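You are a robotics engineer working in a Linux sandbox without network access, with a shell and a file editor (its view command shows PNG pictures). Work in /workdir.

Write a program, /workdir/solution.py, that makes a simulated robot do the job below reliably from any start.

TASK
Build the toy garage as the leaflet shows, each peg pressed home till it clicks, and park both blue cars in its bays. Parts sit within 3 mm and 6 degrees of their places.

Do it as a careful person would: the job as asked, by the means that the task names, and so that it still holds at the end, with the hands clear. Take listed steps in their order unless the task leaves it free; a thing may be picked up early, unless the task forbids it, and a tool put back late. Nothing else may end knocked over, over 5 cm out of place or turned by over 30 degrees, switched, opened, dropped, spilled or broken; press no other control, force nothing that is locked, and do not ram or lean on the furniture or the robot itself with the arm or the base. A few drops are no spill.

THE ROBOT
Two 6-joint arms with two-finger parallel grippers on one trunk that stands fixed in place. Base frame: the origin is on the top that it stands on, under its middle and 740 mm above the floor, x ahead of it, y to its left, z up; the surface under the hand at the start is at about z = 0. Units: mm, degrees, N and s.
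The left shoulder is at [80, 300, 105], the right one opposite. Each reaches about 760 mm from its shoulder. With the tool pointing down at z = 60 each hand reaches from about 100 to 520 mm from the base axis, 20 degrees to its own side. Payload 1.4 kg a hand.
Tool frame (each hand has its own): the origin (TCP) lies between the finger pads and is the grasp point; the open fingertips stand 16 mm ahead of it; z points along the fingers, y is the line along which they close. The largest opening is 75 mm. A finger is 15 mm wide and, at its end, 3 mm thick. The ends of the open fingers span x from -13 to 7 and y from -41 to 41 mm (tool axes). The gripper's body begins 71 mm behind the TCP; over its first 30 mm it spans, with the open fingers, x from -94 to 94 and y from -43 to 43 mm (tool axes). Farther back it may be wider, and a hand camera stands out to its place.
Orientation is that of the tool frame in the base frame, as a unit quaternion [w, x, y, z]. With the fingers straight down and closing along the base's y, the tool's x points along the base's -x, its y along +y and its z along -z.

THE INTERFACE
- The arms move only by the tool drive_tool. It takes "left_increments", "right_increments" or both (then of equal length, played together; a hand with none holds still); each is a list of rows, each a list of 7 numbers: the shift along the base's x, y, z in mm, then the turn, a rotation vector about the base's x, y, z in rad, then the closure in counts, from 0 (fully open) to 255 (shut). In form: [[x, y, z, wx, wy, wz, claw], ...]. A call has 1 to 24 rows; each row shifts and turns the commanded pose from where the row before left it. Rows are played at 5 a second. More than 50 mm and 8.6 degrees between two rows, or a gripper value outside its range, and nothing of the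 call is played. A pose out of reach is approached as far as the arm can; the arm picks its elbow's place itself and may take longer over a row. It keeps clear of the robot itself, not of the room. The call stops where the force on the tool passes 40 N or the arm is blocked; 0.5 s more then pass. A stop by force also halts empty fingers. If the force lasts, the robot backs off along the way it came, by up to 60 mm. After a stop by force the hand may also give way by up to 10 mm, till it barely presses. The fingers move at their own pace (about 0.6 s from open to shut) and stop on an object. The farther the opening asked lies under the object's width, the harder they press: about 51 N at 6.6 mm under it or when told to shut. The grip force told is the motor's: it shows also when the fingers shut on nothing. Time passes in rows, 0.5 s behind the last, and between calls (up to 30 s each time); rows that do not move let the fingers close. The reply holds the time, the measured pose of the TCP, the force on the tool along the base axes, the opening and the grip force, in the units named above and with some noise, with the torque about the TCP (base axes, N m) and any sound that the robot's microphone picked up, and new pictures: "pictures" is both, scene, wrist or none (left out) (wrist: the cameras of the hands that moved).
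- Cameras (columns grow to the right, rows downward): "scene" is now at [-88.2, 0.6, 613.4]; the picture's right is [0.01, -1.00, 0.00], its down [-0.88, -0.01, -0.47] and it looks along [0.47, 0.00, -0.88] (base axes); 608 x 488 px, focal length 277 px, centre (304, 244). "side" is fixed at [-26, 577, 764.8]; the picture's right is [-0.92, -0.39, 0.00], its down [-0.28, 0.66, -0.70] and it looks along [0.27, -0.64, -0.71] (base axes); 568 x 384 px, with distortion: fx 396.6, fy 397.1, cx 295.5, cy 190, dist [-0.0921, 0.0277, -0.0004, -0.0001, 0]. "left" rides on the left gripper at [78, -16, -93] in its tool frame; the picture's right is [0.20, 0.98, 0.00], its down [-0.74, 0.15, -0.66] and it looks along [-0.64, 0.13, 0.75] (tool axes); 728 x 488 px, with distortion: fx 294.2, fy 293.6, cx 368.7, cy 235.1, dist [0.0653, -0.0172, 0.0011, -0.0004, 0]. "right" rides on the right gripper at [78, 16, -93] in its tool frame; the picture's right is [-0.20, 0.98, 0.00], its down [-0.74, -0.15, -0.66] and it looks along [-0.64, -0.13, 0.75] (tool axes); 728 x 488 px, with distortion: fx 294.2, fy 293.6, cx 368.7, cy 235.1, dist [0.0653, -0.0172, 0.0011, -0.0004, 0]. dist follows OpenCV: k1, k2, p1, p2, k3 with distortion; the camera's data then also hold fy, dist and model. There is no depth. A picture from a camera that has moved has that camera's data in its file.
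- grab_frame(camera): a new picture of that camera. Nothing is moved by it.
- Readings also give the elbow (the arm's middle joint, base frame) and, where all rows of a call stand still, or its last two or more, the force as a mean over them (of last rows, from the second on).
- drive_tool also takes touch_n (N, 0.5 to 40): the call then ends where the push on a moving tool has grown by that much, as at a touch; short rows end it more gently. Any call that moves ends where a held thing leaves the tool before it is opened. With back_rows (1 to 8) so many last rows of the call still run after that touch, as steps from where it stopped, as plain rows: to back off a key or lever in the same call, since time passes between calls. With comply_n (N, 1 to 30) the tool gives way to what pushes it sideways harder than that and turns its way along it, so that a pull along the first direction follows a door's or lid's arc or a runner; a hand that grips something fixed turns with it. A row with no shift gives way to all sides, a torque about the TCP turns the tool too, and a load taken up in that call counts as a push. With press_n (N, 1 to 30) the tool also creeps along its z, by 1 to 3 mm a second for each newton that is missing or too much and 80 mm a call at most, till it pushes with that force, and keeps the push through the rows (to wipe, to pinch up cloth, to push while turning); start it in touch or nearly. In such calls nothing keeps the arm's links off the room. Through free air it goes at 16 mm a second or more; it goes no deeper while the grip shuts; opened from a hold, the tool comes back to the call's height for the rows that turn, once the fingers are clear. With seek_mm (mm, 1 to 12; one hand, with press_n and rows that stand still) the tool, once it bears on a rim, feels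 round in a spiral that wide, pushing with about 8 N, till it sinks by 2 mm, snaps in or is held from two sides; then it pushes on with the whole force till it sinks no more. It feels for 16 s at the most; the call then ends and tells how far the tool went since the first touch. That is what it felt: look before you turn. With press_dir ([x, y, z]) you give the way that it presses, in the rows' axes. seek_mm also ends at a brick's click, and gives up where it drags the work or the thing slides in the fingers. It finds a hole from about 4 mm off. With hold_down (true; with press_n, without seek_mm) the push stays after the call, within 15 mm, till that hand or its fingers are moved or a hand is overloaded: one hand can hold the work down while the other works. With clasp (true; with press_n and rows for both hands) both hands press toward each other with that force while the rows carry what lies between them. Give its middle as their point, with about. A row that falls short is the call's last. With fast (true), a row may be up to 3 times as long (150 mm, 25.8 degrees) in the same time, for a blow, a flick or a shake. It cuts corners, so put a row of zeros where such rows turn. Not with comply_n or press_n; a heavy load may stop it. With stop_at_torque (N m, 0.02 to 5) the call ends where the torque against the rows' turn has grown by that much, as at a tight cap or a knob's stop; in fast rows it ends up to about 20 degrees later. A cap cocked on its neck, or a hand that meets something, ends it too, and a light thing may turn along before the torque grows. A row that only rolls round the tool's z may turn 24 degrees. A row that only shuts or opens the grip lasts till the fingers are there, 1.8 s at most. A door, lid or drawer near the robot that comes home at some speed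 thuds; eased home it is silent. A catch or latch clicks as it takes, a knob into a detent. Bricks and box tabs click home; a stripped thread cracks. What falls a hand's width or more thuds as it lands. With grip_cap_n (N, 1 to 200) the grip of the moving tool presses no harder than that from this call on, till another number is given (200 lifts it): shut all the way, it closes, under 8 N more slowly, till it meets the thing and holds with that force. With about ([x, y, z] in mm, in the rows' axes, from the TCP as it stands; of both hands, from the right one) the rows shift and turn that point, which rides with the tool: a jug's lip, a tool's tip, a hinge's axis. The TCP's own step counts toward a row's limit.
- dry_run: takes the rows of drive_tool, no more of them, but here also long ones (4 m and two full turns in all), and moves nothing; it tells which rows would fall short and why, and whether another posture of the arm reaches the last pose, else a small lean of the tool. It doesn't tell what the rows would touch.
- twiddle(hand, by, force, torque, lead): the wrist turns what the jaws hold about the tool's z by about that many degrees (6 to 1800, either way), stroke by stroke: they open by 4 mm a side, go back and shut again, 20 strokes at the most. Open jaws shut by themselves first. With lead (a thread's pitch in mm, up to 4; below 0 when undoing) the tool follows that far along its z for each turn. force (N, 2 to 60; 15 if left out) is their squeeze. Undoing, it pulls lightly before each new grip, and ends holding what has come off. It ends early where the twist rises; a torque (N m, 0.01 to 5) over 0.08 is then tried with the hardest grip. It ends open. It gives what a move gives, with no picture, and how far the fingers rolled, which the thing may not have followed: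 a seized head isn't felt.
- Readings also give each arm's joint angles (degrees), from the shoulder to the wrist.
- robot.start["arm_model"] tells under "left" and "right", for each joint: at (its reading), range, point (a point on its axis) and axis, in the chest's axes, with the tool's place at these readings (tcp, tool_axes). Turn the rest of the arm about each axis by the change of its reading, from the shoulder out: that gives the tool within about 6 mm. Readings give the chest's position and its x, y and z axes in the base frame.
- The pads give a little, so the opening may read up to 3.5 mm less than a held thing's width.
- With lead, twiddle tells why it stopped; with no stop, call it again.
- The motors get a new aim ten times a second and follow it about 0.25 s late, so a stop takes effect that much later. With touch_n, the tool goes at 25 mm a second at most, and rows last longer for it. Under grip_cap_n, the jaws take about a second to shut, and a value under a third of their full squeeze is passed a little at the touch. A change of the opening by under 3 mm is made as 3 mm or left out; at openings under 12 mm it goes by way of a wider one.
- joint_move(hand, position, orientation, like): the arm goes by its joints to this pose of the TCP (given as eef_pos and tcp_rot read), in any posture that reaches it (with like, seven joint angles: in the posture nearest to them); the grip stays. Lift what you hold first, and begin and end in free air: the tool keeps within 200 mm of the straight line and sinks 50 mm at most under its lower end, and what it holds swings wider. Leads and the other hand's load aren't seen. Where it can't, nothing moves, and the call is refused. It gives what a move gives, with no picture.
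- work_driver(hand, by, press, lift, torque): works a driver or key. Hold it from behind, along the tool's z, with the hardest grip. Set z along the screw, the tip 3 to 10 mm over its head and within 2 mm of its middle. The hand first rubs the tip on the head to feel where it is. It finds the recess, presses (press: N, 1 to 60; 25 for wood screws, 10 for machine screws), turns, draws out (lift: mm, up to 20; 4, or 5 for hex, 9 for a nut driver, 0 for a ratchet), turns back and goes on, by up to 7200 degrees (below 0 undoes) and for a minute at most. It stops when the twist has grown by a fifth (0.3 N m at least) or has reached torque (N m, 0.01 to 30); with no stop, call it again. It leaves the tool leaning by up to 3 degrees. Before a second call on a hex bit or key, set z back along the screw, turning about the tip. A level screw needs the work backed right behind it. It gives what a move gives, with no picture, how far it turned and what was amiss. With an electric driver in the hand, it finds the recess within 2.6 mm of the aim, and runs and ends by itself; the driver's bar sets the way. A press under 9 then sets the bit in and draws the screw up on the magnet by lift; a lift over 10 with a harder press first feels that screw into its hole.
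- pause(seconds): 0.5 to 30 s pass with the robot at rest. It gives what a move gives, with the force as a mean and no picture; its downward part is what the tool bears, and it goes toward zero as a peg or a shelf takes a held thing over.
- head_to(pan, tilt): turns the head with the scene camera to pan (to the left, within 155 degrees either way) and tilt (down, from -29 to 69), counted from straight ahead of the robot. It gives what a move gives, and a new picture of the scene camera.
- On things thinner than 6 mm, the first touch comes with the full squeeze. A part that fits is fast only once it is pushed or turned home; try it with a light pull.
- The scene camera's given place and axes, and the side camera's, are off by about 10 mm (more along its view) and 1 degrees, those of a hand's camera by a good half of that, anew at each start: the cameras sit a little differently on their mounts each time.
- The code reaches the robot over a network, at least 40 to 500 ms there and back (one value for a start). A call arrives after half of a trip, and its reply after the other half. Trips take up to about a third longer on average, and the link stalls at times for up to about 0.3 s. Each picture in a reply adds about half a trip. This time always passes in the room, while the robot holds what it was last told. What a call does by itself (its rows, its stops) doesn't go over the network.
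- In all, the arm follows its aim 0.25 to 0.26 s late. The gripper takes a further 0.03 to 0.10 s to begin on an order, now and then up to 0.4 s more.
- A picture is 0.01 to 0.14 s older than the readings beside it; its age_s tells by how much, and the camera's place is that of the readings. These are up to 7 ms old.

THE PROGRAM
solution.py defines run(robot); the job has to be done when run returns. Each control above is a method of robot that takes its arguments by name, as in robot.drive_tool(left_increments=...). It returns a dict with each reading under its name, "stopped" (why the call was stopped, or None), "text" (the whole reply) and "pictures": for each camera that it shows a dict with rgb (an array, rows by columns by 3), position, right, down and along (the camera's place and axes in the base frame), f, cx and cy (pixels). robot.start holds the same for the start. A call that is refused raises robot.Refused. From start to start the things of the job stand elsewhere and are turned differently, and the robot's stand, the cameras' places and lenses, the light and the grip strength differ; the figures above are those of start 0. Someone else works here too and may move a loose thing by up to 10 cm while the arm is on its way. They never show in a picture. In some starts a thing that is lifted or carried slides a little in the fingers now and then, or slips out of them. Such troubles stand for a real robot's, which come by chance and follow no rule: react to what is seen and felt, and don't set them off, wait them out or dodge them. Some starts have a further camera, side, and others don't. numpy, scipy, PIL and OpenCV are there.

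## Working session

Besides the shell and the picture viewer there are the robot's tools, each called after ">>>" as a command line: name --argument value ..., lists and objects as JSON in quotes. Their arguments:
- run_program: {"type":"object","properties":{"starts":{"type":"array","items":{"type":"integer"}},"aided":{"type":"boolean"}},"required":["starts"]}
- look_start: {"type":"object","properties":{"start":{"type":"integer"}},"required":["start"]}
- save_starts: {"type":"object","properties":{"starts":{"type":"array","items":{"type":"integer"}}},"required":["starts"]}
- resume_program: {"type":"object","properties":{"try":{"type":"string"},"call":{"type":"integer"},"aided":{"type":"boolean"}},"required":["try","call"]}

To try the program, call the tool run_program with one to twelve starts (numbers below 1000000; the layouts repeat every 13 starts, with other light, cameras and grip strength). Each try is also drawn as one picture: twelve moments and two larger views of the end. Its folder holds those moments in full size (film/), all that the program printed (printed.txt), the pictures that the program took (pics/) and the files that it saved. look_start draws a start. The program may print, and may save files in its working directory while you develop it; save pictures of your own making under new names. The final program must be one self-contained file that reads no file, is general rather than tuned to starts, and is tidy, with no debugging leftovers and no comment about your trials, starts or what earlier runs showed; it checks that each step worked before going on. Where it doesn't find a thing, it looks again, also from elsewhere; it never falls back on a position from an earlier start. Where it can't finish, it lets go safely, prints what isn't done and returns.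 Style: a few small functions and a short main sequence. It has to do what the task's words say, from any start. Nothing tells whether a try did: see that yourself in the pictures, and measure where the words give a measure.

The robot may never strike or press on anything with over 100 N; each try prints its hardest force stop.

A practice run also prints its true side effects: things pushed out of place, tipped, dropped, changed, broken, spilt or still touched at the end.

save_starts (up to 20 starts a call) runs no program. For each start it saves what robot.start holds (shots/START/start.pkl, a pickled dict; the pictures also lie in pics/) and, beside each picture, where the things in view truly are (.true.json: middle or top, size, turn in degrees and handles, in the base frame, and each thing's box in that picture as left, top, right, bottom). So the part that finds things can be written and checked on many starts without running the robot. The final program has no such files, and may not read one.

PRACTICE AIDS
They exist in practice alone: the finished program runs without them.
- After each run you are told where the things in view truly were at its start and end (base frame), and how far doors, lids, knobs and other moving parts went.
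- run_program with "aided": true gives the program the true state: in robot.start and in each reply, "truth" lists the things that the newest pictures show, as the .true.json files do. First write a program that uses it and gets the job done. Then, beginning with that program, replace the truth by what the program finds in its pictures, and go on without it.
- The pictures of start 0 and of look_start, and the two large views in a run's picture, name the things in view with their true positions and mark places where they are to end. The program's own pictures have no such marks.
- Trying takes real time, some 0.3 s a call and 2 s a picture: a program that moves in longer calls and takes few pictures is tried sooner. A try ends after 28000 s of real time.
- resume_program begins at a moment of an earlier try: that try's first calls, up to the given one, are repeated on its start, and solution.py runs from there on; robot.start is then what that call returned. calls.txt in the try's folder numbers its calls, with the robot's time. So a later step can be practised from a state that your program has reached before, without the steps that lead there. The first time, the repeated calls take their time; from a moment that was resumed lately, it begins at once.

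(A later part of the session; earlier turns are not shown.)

View /workdir/tmp/m.png

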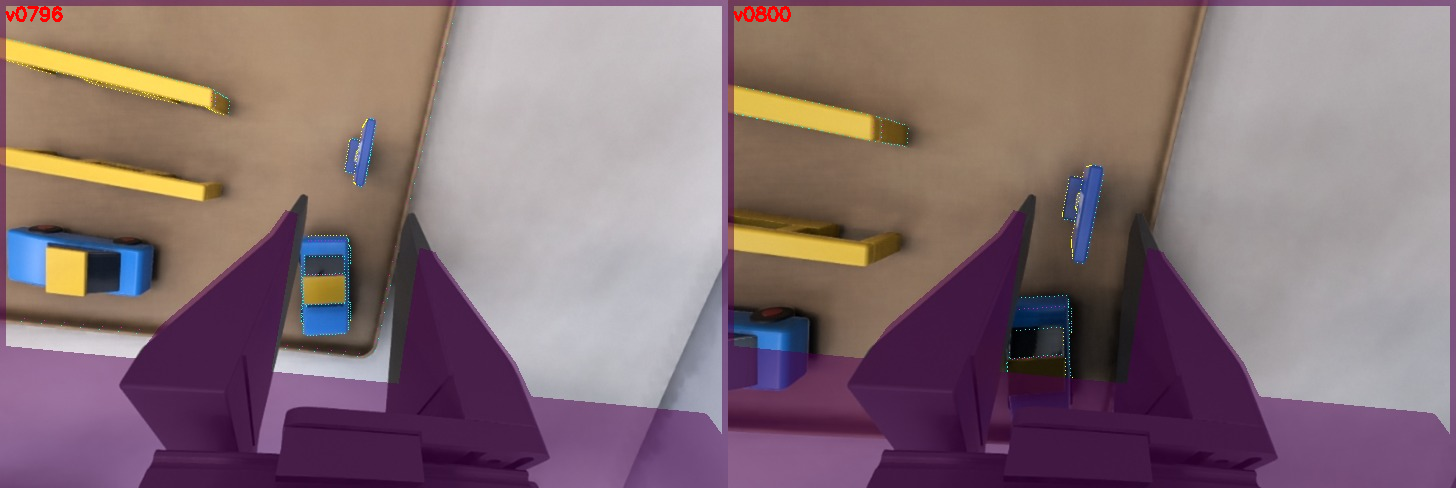

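```bash
cd /workdir; wc -l src/*; cat src/f_room.py
```

```text
    99 src/a_geom.py
   216 src/b_parts.py
   245 src/c_arm.py
   273 src/d_view.py
   211 src/e_find.py
   174 src/f_room.py
   204 src/g_plan.py
   198 src/h_survey.py
   484 src/i_skills.py
    91 src/j_main.py
  2195 total
# ---------------------------------------------------------------- room to move

def finger_balls():
    """Balls (x, y, z, radius) that fill one finger of the shut hand."""
    balls = []
    for z, back, thickness, count in ((14, -4.5, 2.6, 3), (9, -9.5, 3.7, 4), (3, -15, 4.9, 5), (-4, -21, 6.2, 5),
                                      (-12, -29, 7.7, 5), (-22, -38, 11, 5), (-34, -48, 15, 4), (-48, -58, 21, 4)):
        for share in np.linspace(0, 1, count):
            r = thickness / 2 * (1 - 0.4 * share)
            balls.append((6.6 - r + share * (back + 2 * r - 6.6), r + max(0, -0.06 * z), z, r))
    return np.array(balls)


FINGER_BALLS = finger_balls()
PALM_BALLS = np.array([*[(x, y, -76, 17) for x in (-80, -55, -30, -7) for y in (-36, -12, 12, 36)],
                       *[(-44, 0, z, 32) for z in range(-205, -100, 25)], (-80, 0, -105, 24),
                       *[(x, y, -64, 11) for x in (-84, -62) for y in (-44, 44)], (-84, -18, -64, 11), (-84, 18, -64, 11),
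                       (89, 17, -107, 21), (89, -17, -107, 21), (5, 0, -120, 14), (32, 0, -118, 16), (60, 0, -115, 20)])
LINK_BALLS = {3: [(66, 0, 62, 44), (74, 0, 0, 36), (0, 0, 0, 42)],
              2: [(0, 0, 0, 55), *[(x, 0, 60, 38) for x in (50, 100, 150, 200)]],
              1: [(0, 0, z, 42) for z in (70, 120, 170, 220)]}
FOOT_BALLS = np.array([*[(0, y, 38, 47) for y in (-70, -25, 25, 70)], (4, 0, 97, 66), (0, 0, 140, 45)])
PARKED = np.array([0, -35, 100, 55, 0, 0])


def hand_balls(gap):
    finger = FINGER_BALLS + np.multiply.outer(gap, [0, 0.5, 0, 0])[..., None, :]
    palm = np.broadcast_to(PALM_BALLS, np.shape(gap) + PALM_BALLS.shape)
    return np.concatenate([finger, finger * [1, -1, 1, 1], palm], -2)


def body_balls(arm, q, hand):
    """Middles and radii of the balls that fill the hand and the arm in these postures."""
    frames = arm.frames(q)
    groups = [(frames[-1], hand)] + [(frames[k], np.array(balls)) for k, balls in LINK_BALLS.items()]
    return (np.concatenate([apply(frame, balls[..., :3]) for frame, balls in groups], -2),
            np.concatenate([balls[..., 3].reshape(-1, balls.shape[-2])[0] for _, balls in groups]))


def apart(middles, radii, other_middles, other_radii):
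    """How far each ball is from the nearest of the others."""
    a, b = middles.astype(np.float32), other_middles.astype(np.float32)
    squares = (a * a).sum(-1)[..., None] - 2 * a @ b.T + (b * b).sum(-1)
    return (np.sqrt(np.maximum(squares, 0)) - other_radii.astype(np.float32)).min(-1) - radii


def off_column(arm, middles, radii):
    """How far the balls beyond the upper arm are from that arm's foot."""
    return apart(middles, radii, apply(arm.foot, FOOT_BALLS[:, :3]), FOOT_BALLS[:, 3])[..., :-4]


class Bench:
    """The two arms, the parts and what stands around them."""

    def __init__(self, robot):
        self.robot, self.parts, self.base, self.rng = robot, [], None, np.random.default_rng(0)
        self.mishaps, self.patience, self.tried = 0, 40, []
        self.arms = [Arm(robot, 'left', 1), Arm(robot, 'right', -1)]

    def other(self, arm):
        return self.arms[arm is self.arms[0]]

    def fence(self, back):
        """Keeps the arms off the head's stand, the leaflet behind the kit, the walls and the things beside the trays."""
        self.room = Solids([lathe([(55, -50), (55, 70)]), lathe([(45, 70)]) + lathe([(50, 520)], -155),
                            block(200, 170, 500, 750, -110),
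                            prism([(back, 0), (back + 165, 255), (900, 255), (900, -50), (back, -50)], 520, self.middle),
                            block(200, 3000, -50, 900, back + 340), block(3000, 200, -50, 900, 0, self.middle - 770),
                            block(900, 1000, -50, 85, 630, self.middle + 935)])
        for arm in self.arms:
            choices = PARKED + np.outer([50, 35, 20, 0], [arm.side, 0, 0, 0, 0, 0])
            middles, radii = body_balls(arm, choices, hand_balls(75))
            arm.parked = choices[np.minimum((self.room.distance(middles) - radii).min(1), 50).argmax()]

    def clearance(self, arm, q, hand, floor=4, ignore=None, other=None):
        """How far the arm with these hand balls stays from everything, in each posture; 50 at most."""
        middles, radii = body_balls(arm, q, hand)
        rim = np.full(len(radii), 10.0)
        rim[:70] = np.tile(np.interp(FINGER_BALLS[:, Z], [-34, -4, 9], [10, 0, -3]), 2)
        rim[len(hand_balls(0)):hand.shape[-2]], rim[-4:] = 0, -60
        room = np.minimum(middles[..., Z] - radii - rim - np.asarray(floor)[..., None], 50)
        room = np.minimum(room, self.room.distance(middles) - radii)
        mate = self.other(arm)
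        for owner in self.arms:
            room[..., :-4] = np.minimum(room[..., :-4], off_column(owner, middles, radii))
        beside, sizes = body_balls(mate, mate.parked if other is None else other, hand_balls(mate.gap))
        near = np.minimum.reduce([norm(middles - beside[k]) for k in (0, 86, -8, -3)]) < radii + 190
        each = np.broadcast_to(radii, near.shape)
        room[near] = np.minimum(room[near], apart(middles[near], each[near], beside, sizes))
        for part in self.parts:
            if part is not ignore and part.carrier is not arm:
                near = ((middles - part.centre) ** 2).sum(-1) < (part.shape.radius + radii + 35) ** 2
                distance = part.shape.berth.distance(apply(inv(part.pose), middles[near]))
                room[near] = np.minimum(room[near], distance - each[near])
        return np.minimum(room.min(-1), outreach(q) - 40)

    def laden(self, arm):
        """The hand's balls as it is now, with what it holds."""
        load = arm.load
        points = apply(load.place, np.r_[load.shape.points[:70], load.shape.box]) if load else np.zeros((0, 3))
        return np.r_[hand_balls(arm.gap), np.c_[points, np.ones(len(points))]]

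    def route(self, arm, goal, floor=4):
        """Two postures by way of which the arm gets to the goal with room to spare."""
        rng, hand, ends = self.rng, self.laden(arm), np.array([arm.lagging, goal])
        other = self.other(arm).lagging
        first, last = self.clearance(arm, ends, hand, floor, other=other)
        shares = np.r_[np.arange(0, 1, 1 / 7), np.arange(1, 2, 1 / 20), np.linspace(2, 3, 8)]
        blend = np.maximum(1 - abs(shares[:, None] - np.arange(4)), 0)
        drawn = arm.solve(arm.frames(ends)[-1] @ shift(0, 0, -50), LEAN)
        lifts = np.mgrid[0:37:12, 0:37:12].reshape(2, -1).T[..., None] * SHOULDER
        vias = np.r_[ends - lifts, np.where(slack_of(drawn)[:, None] > 0, drawn, ends) - lifts[[0, 1, 4, 5, 8, 9]]]
        for spread in (1, 1, 0.7, 0.7, 0.5, 0.5, 0.3, 0.3, 0):
            vias = np.clip(vias, np.minimum(JOINT_LOW, ends), np.maximum(JOINT_HIGH, ends))
            ways = blend @ np.insert(vias, [0, 2], ends, axis=1)
            gone = np.cumsum(norm(np.diff(arm.frames(ways)[-1][..., :3, 3], axis=1, prepend=np.tile(
                arm.pose[:3, 3], (len(ways), 1, 1)))), axis=1)
            left = gone[:, -1:] - gone
            height = np.maximum(floor, np.minimum(75, 0.4 * np.minimum(gone, left) - 15))
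            wanted = np.minimum(30, np.minimum(first + 0.25 * gone, last + 0.25 * left)) - 3
            lack = np.maximum(wanted - self.clearance(arm, ways, hand, height, other=other), 0)
            best = (gone[:, -1] + abs(np.diff(ways, axis=1)).sum((1, 2)) + 40 * lack.max(1) + 5 * lack.sum(1)).argmin()
            if lack[best].max() < 3 or not spread:
                break
            vias = vias[best] + np.r_[np.zeros((1, 2, 6)), rng.normal(size=(24, 2, 6)) * spread * [12, 12, 15, 20, 20, 30]
                                      * (rng.random((24, 2, 6)) < 0.5)]
        if self.clearance(arm, ways[best], hand, floor, other=other).min() < min(first, last, 12) - 3:
            raise Trouble(f'no free way for the {arm.name} arm')
        return vias[best]

    def travel(self, arm, goal, floor=4):
        if abs(goal - arm.lagging).max() > 2.5:
            arm.forget()
            arm.follow([*self.route(arm, goal, floor), goal], 36)

    def park(self, arm):
        self.travel(arm, arm.parked)

    def view(self, arm, picture):
        balls = [np.column_stack(body_balls(a, a.lagging, hand_balls(a.gap)))[-7 if a is arm else 0:] for a in self.arms]
        columns = [(60, 300 * side, z, 45) for side in BOTH for z in (20, 70, 120)] + [(0, 0, 20, 58), (-10, 0, 90, 40)]
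        return View(picture, arm, np.concatenate([*balls, columns]))

    def look(self, arm):
        arm.drive(pictures='wrist')
        dbg_state(self, arm)  #dbg
        return self.view(arm, arm.picture)

    def outlooks(self, arm, target, floor, other=None):
        """Postures from which the hand's camera sees the target, with a cost for each.

        Beside the other arm in a given posture there is less choice, so that slanting views count too.
        """
        most_slant, askance, count, room = (48, 0, 1500, 35) if other is None else (72, 1, 20000, 32)
        azimuth, slant, roll, distance, pan, tilt = self.rng.uniform(
            [0, 0, 0, 190, -30, -10], [360, most_slant, 360, 360 + 40 * askance, 30, 26], (count, 6)).T
        cameras = shift(*target) @ turn(Z, azimuth) @ turn(Y, 180 + slant) @ turn(Z, roll) @ shift(0, 0, -distance)
        q = arm.solve(cameras @ turn(Y, askance * pan) @ turn(X, askance * tilt - 20) @ inv(arm.camera))
        k = np.flatnonzero(slack_of(q) > 6)
        k = k[self.clearance(arm, q[k], self.laden(arm), floor, other=other) > room] if len(k) else k
        return q[k], (distance[k] / 220) ** 2 + (slant[k] / most_slant) ** 2

    def unhidden(self, holder, points, eye):
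        """Which of the points neither an arm, nor what it holds, nor the garage hides from the eye."""
        middles, radii = body_balls(holder, holder.lagging, hand_balls(holder.gap))
        along = (middles - eye) @ unit(points - eye).T
        aside = norm(middles - eye)[:, None] ** 2 - along ** 2
        hidden = ((aside < (radii[:, None] + 2.5) ** 2) & (along < norm(points - eye))).any(0)
        for part in self.parts:
            if part.carrier:
                hidden |= part.shape.solids.hides(*(apply(inv(part.pose), p) for p in (points, eye)))
        return ~hidden
```

```bash
cd /workdir; cat src/c_arm.py; cat src/j_main.py
```

```text
# ---------------------------------------------------------------- the arms

JOINT_AXES = (Z, Y, Y, Y, Z, X)
LINKS = [EYE, shift(20, 0, 105), shift(0, 0, 264) @ turn(Y, -90), shift(245, 0, 60), shift(74), EYE]
FLANGE = shift(166.3, 0, -44) @ turn(Y, 90)
JOINT_LOW, JOINT_HIGH = np.array([[-145, -85, 28, -85, -84, -114], [145, 112, 170, 85, 84, 114]])
SHOULDER = np.eye(6)[1]
LEAN = 20
BACKLASH = np.array([0.15, 0, 0, 0, 0, 0.1])
FRICTION = np.array([0.33, 0.3, 0.27, 0.6, 0.67, 0.58])  # how far a joint without load rests behind its command
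JERK = np.array([0.11, 0.15, 0.15, 0.18, 0.12, 0.12])  # how far a small step of a joint may go amiss
TOUCH = 4.5  # a force that tells of contact
STIFFNESS = np.array([80e3, 80e3, 80e3, 10e3, 10e3, 10e3])  # N mm per rad
JOINT_SETS = np.arange(64)[:, None] >> np.arange(6) & 1
CAMERA_TURN = {1: (-34.34, -27.99, 74.71), -1: (-29.5, -36.21, 96.8)}


def chain(root, q):
    """The frames of the six joints and of the tool."""
    frames = [root]
    for k, (link, axis) in enumerate(zip(LINKS, JOINT_AXES)):
        frames.append(frames[-1] @ link @ turn(axis, q[..., k]))
    return frames[1:] + [frames[-1] @ FLANGE]


def unchain(root, tool):
    """The joint angles for a pose of the tool; NaN where the arm is too short."""
    tool = inv(root) @ tool
    x, z = tool[..., :3, X], tool[..., :3, Z]
    wrist = tool[..., :3, 3] - 44 * x - 166.3 * z
    swing = np.arctan2(wrist[..., Y], wrist[..., X])
    cos, sin = np.cos(swing), np.sin(swing)
    sideways = np.arcsin(np.clip(cos * z[..., Y] - sin * z[..., X], -1, 1))
    pitch = np.arctan2(-z[..., Z], cos * z[..., X] + sin * z[..., Y])
    out, up = norm(wrist[..., :2]) - 20 - 74 * np.cos(pitch), wrist[..., Z] - 105 + 74 * np.sin(pitch)
    forearm = np.hypot(245, 60)
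    bend = (out ** 2 + up ** 2 - 264 ** 2 - forearm ** 2) / (2 * 264 * forearm)
    bend = np.arccos(np.where(abs(bend) <= 1, bend, np.nan))
    shoulder = np.arctan2(out, up) - np.arctan2(forearm * np.sin(bend), 264 + forearm * np.cos(bend))
    elbow = bend + np.arctan2(60, 245)
    across = np.stack([-sin * np.cos(pitch), cos * np.cos(pitch), 0 * pitch], -1)
    upward = np.stack([cos * np.sin(pitch), sin * np.sin(pitch), np.cos(pitch)], -1)
    roll = np.arctan2((np.cross(upward, z) * x).sum(-1), -(upward * x).sum(-1))
    return np.degrees(np.stack([swing, shoulder, elbow, pitch + np.pi / 2 - shoulder - elbow, sideways, roll], -1))


def slack_of(q):
    """Degrees left to the nearest joint limit; negative where there is no such posture."""
    return np.nan_to_num(np.minimum(q - JOINT_LOW, JOINT_HIGH - q), nan=-99).min(-1)


def outreach(q):
    """How far the wrist is ahead of the arm's upright axis, near which the arm cannot be steered."""
    upper, fore, wrist = np.moveaxis(np.radians(np.cumsum(q[..., 1:4], -1)), -1, 0)
    return 20 + 264 * np.sin(upper) + 245 * np.sin(fore) - 60 * np.cos(fore) + 74 * np.sin(wrist)


def jacobian(frames, point):
    """The shift of a point on the tool and the tool's turn, per degree of each joint (joints in rows)."""
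    axes = np.stack([frame[..., :3, axis] for frame, axis in zip(frames, JOINT_AXES)], -2)
    levers = point[..., None, :] - np.stack([frame[..., :3, 3] for frame in frames[:6]], -2)
    return np.concatenate([np.radians(np.cross(axes, levers)), axes], -1)


def strain(frames, point, force):
    """How far each joint's command has to lead, so that the point pushes with that force."""
    return np.degrees(np.degrees(jacobian(frames, point)[..., :3] @ force) / STIFFNESS)


class Arm:
    """One arm. Joint angles are those it reads; poses are true ones, as far as its errors are known.

    errors: the twist of its foot, the offsets of its joints and the twist of its camera about the TCP;
    drift: a further correction, which holds only near the present posture.
    """

    def __init__(self, robot, name, side):
        self.robot, self.name, self.side = robot, name, side
        self.foot = shift(60, 300 * side, 0)
        self.mount = twist([78, -16 * side, -93, *CAMERA_TURN[side]])
        self.errors, self.drift, self.sag, self.rubbing = np.zeros(18), EYE, np.zeros(6), FRICTION
        self.claw, self.heard, self.lagging = 0, '', None
        self.load, self.grasp, self.leeway = None, EYE, 75
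        self.take(robot.start)
        self.aim = self.q

    def take(self, reply):
        """Notes the readings of a reply."""
        a, s = reply[self.name + '_joint angles'], -self.side
        pose = chain(self.foot, np.array([s * a[0], a[1], a[3], a[4], s * (90 - a[5]), s * a[6]]))[-1]
        told = shift(*reply[self.name + '_eef_pos'])
        told[:3, :3] = Rotation.from_quat(np.roll(reply[self.name + '_tcp_rot'], -1)).as_matrix()
        told[:3, :3] = between(pose, told, [0.5])[0, :3, :3]
        self.q = unchain(self.foot, told)
        self.lagging = np.clip(self.q if self.lagging is None else self.lagging, self.q - BACKLASH, self.q + BACKLASH)
        self.gap, self.force = reply[self.name + '_gripper_width'], np.array(reply[self.name + '_ft_force'])
        self.picture = reply['pictures'].get(self.name)

    def frames(self, q):
        return chain(self.drift @ self.foot @ twist(self.errors[:6]), q + self.errors[6:12])

    def solve(self, tool, most_lean=0):
        """The joint angles for a pose. Where the wrist cannot bend so far, the tool leans out by up to so many degrees."""
        root, lean = self.drift @ self.foot @ twist(self.errors[:6]), 0
        q = unchain(root, tool) - self.errors[6:12]
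        for _ in range(3 if np.any(most_lean) else 0):
            lean = np.clip(lean + 0.7 * np.nan_to_num(q[..., 3] - JOINT_HIGH[3] + 1), 0, most_lean)
            swing, leaning = turn(Z, np.nan_to_num(q[..., 0])), tool.copy()
            leaning[..., :3, :3] = (swing @ turn(Y, -lean) @ inv(swing) @ tool)[..., :3, :3]
            q = unchain(root, leaning) - self.errors[6:12]
        return q

    @property
    def pose(self):
        return self.frames(self.lagging)[-1]

    @property
    def camera(self):
        """The camera's pose in the tool's frame."""
        return twist(self.errors[12:]) @ self.mount

    def friction(self, q):
        """How far each joint rests behind its command; the arm's own weight adds to it."""
        frames = chain(self.foot, q)
        return self.rubbing + abs(strain(frames, apply(frames[3], (30, 0, 0)), 28 * UPRIGHT)) * [0, 0.12, 0.12, 0.12, 0, 0]

    def spaced(self, postures, pace):
        """The way through the postures, in steps of at most pace mm; a low pace also keeps the joints slow."""
        way = [postures[0]]
        for q in postures[1:]:
            poses = chain(self.foot, np.linspace(way[-1], q, 9))[-1]
            far = norm(np.diff(poses[:, :3, 3], axis=0)).max() / pace
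            turned = norm(rotvec(poses[1:] @ inv(poses[:-1]))).max() / min(7.5, pace / 4)
            count = int(max(8 * far, 8 * turned, abs(q - way[-1]).max() / (pace / 10) ** 2))
            way += list(np.linspace(way[-1], q, count + 2)[1:])
        return np.array(way)

    def drive(self, aims=(), still=1, beyond=2.7, rehearse=True, **options):
        """Takes the command through these joint angles, up to so far beyond the usual limits, then rests for some rows."""
        way = self.spaced([self.aim, *np.clip(np.reshape(aims, (-1, 6)), JOINT_LOW - beyond, JOINT_HIGH + beyond)], 45)
        way = np.r_[way, np.tile(way[-1], (still, 1))]
        poses = chain(self.foot, way)[-1]
        steps = np.c_[np.diff(poses[:, :3, 3], axis=0), np.radians(rotvec(poses[1:] @ inv(poses[:-1])))]
        for k in range(0, len(steps), 24):
            rows = {self.name + '_increments': [[*map(float, step), int(self.claw)] for step in steps[k:k + 24]]}
            if rehearse and steps[k:k + 24].any() and 'fall short' in self.call('dry_run', **rows)['text']:
                if beyond > 0:
                    return self.drive(way[k + 1:], 0, -0.5, **options)
                raise Trouble(f'the {self.name} arm cannot go that way')
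            reply = self.call('drive_tool', **rows, **options)
            self.take(reply)
            self.heard += reply.get('heard', '')
            dbg_drive(self, rows, options, reply)  #dbg
            if reply['stopped'] or 'out of reach' in reply['text']:
                self.abandon(reply)
            self.aim = way[:k + 25][-1]

    def call(self, control, **arguments):
        try:
            return getattr(self.robot, control)(**arguments)
        except self.robot.Refused as refusal:
            raise Trouble(f'the {self.name} arm refuses: {refusal}')

    def abandon(self, reply):
        """Gives up a move that was cut short, with the command set to where the arm is."""
        self.aim = self.q
        if not reply['stopped']:
            place, rot, joints = (reply[f'{self.name}_{key}'] for key in ('eef_pos', 'tcp_rot', 'joint angles'))
            self.take(self.call('joint_move', hand=self.name, position=place, orientation=rot, like=joints))
        raise Trouble(f'the {self.name} arm was stopped: {reply["stopped"] or "out of reach"}')

    def learn(self, heading):
        """Notes how far the joints that have just run this way rest behind their command."""
        if norm(self.force) < TOUCH:
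            surprise = abs(heading) * (self.aim - self.q - self.sag - heading * self.friction(self.q))
            self.sag = self.sag + 0.4 * surprise
            self.rubbing = np.clip(self.rubbing + 0.08 * heading * surprise, FRICTION - 0.3, FRICTION + 0.5)

    def follow(self, postures, pace):
        """Moves through the postures, each joint's command leading by what its friction and load take."""
        way = self.spaced([self.lagging, *postures], pace)
        heading = np.clip(np.diff(way, axis=0) / 0.05, -1, 1)
        self.drive(way[1:] + self.sag + heading * (self.friction(way[1:]) + BACKLASH), 2)
        self.learn(heading[-1] * (abs(way[-1] - way[-5:][0]) > 0.5))

    def line(self, tool, must=True):
        """Moves straight to a pose, or, unless it must get there, as far toward it as the joints allow."""
        count = int(norm(tool[:3, 3] - self.pose[:3, 3]) / 8) + 1
        way = self.solve(between(self.pose, tool, np.arange(1, count + 1) / count), LEAN)
        way = way[np.minimum.accumulate(slack_of(way)) > -3]
        if must and len(way) < count:
            raise Trouble(f'the {self.name} arm cannot reach so far')
        if len(way):
            self.follow(way, 12)

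    def settle(self, tool, point, allowed, slant=(0, 0), tries=3):
        """Works off what friction has left of a move, by those joints that spoil least when they jerk.

        allowed: how far the point (given in the tool's frame) and the turn may be off, along the world's axes;
        slant: the shift along x and y that may go with each mm of height.
        """
        gauge = np.diag(1 / np.array(allowed, float))
        gauge[Z, :2] = -np.divide(slant, allowed[:2])
        for _ in range(tries):
            here = apply(self.pose, point)
            miss = np.r_[apply(tool, point) - here, rotvec(tool @ inv(self.pose))] @ gauge
            slopes = jacobian(self.frames(self.lagging), here) @ gauge * JOINT_SETS[..., None]
            steps = np.linalg.solve(slopes @ slopes.swapaxes(1, 2) + 0.02 * np.eye(6), (slopes @ miss)[..., None])[..., 0]
            jerks = JERK * [1, 1, max(1, (75 / self.q[2]) ** 2), 1, 1, 1]
            left = ((miss - (steps[:, None] @ slopes)[:, 0]) ** 2).sum(1) + (slopes ** 2).sum(2) @ jerks ** 2
            if left[0] < max(1, left.min() + 0.3) or norm(self.force) > TOUCH:
                break
            step = steps[left.argmin()]
            heading = np.sign(step)
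            step = step + (self.lagging - self.q + heading * BACKLASH) * abs(heading)
            lead, before = self.aim - self.q - self.sag, self.q
            taut = self.q + self.sag + heading * np.maximum(self.friction(self.q), heading * lead)
            self.drive([taut, taut + step / 2, taut + step], 3)
            self.learn(heading * (heading * (self.q - before) > 0.25))

    def relax(self):
        self.drive([self.q + self.sag])

    def open(self, gap, squeeze=200):
        self.claw = np.clip(round(255 - gap * 3.37), 0, 255)
        self.drive(grip_cap_n=squeeze)

    def shut(self, widest):
        """Shuts the fingers slowly and lightly, then hard, unless they have met something wider than that."""
        self.open(0, 6)
        dbg('    soft', self.gap, self.force)  #dbg
        if self.gap < 12:  # on so thin a thing, the squeeze only rises by way of a wider opening
            self.open(self.gap + 4)
        for _ in range(3 * (self.gap < widest)):
            before = self.gap
            self.open(0)
            dbg('    shut', self.gap, self.force)  #dbg
            if self.gap > before - 0.5:
                break

    def forget(self):
        """Drops what holds only near the present posture. A lasting lag means that the command has crept."""
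        self.drift, self.aim, self.sag = EYE, self.aim - 0.15 * self.sag, 0.85 * self.sag


# ---------------------------------------------------------------- the job

def on_deck(x, y):
    return shift(x - 61, y, 90)


MISHAPS = (Trouble, ValueError)  # the latter: a fit or a plan that has nothing to go by

# The leaflet's steps: a kind of part and its seats on the base.
STEPS = [(PUMP, [shift(x, 0, 14) for x in (-85, -37)]),
         (PILLAR, [shift(x, y, 14) for x in (-122, 0) for y in (-68, 68)]),
         (DECK, [shift(-61, 0, 84)]),
         (RAMP, [shift(76.1, 0, 14)]),
         (SIGN, [on_deck(-62, 0)]),
         (LAMP, [on_deck(-62, y) for y in (-41, 41)]),
         (CAR, [on_deck(0, y) for y in (-34, 34)]),
         (RAIL, [on_deck(0, y) for y in (-73, 73)])]


def jobs(bench):
    """The seats that are still empty, in the leaflet's order; within a step, the far ones first."""
    built = np.array([part.place[:3, 3] for part in bench.parts if part.carrier is bench.base] + [np.zeros(3)])
    return [(shape, seat) for shape, seats in STEPS for seat in sorted(seats, key=lambda s: -(bench.base.pose @ s)[X, 3])
            if norm(built - seat[:3, 3]).min() > 10]


def check_cars(bench):
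    """Looks once more at the cars, which nothing holds in their bays."""
    for car in [part for part in bench.parts if part.shape is CAR]:
        for view in look_anywhere(bench, car.centre, []):
            check_car(bench, view, car, car.place, 2.7)


def look_round(bench):
    """Surveys the table, a second and a third time if need be."""
    for _ in range(2):
        try:
            return survey(bench)
        except MISHAPS as mishap:
            print(mishap)
    return survey(bench)


def build(bench):
    """Mounts one part after the other, recovering from mishaps."""
    trouble, checked = None, False
    while not checked:
        left = len(jobs(bench))
        try:
            if trouble:
                recover(bench, trouble)
            if left:
                dbg_mark(bench, jobs(bench)[0][0].name)  #dbg
                mount(bench, *jobs(bench)[0])
            else:
                check_cars(bench)
                checked = True
            trouble, bench.mishaps, bench.tried = None, 0, []
        except MISHAPS as mishap:
            print(mishap)
            dbg_trace(mishap)  #dbg
            trouble, bench.mishaps, bench.patience = mishap, bench.mishaps + 1, bench.patience - 1
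            if bench.mishaps > 8 or not bench.patience:
                raise


def withdraw(bench):
    """Lays down what is still held and takes both hands away from the garage."""
    for arm in sorted(bench.arms, key=lambda arm: -abs(arm.lagging - arm.parked).max()):
        for _ in range(3):
            try:
                get_clear(bench, arm)
                if arm.load:
                    set_aside(bench, arm)
                bench.park(arm)
                break
            except MISHAPS as mishap:
                print(mishap)


def run(robot):
    bench = Bench(robot)
    try:
        look_round(bench)
        build(bench)
        print('The garage is built and both cars are parked.')
    except MISHAPS as trouble:
        undone = ', '.join(shape.name for shape, _ in jobs(bench)) if bench.base else 'all the parts'
        print(f'Giving up: {trouble}. Not in place: {undone}')
    if bench.base:
        withdraw(bench)
```

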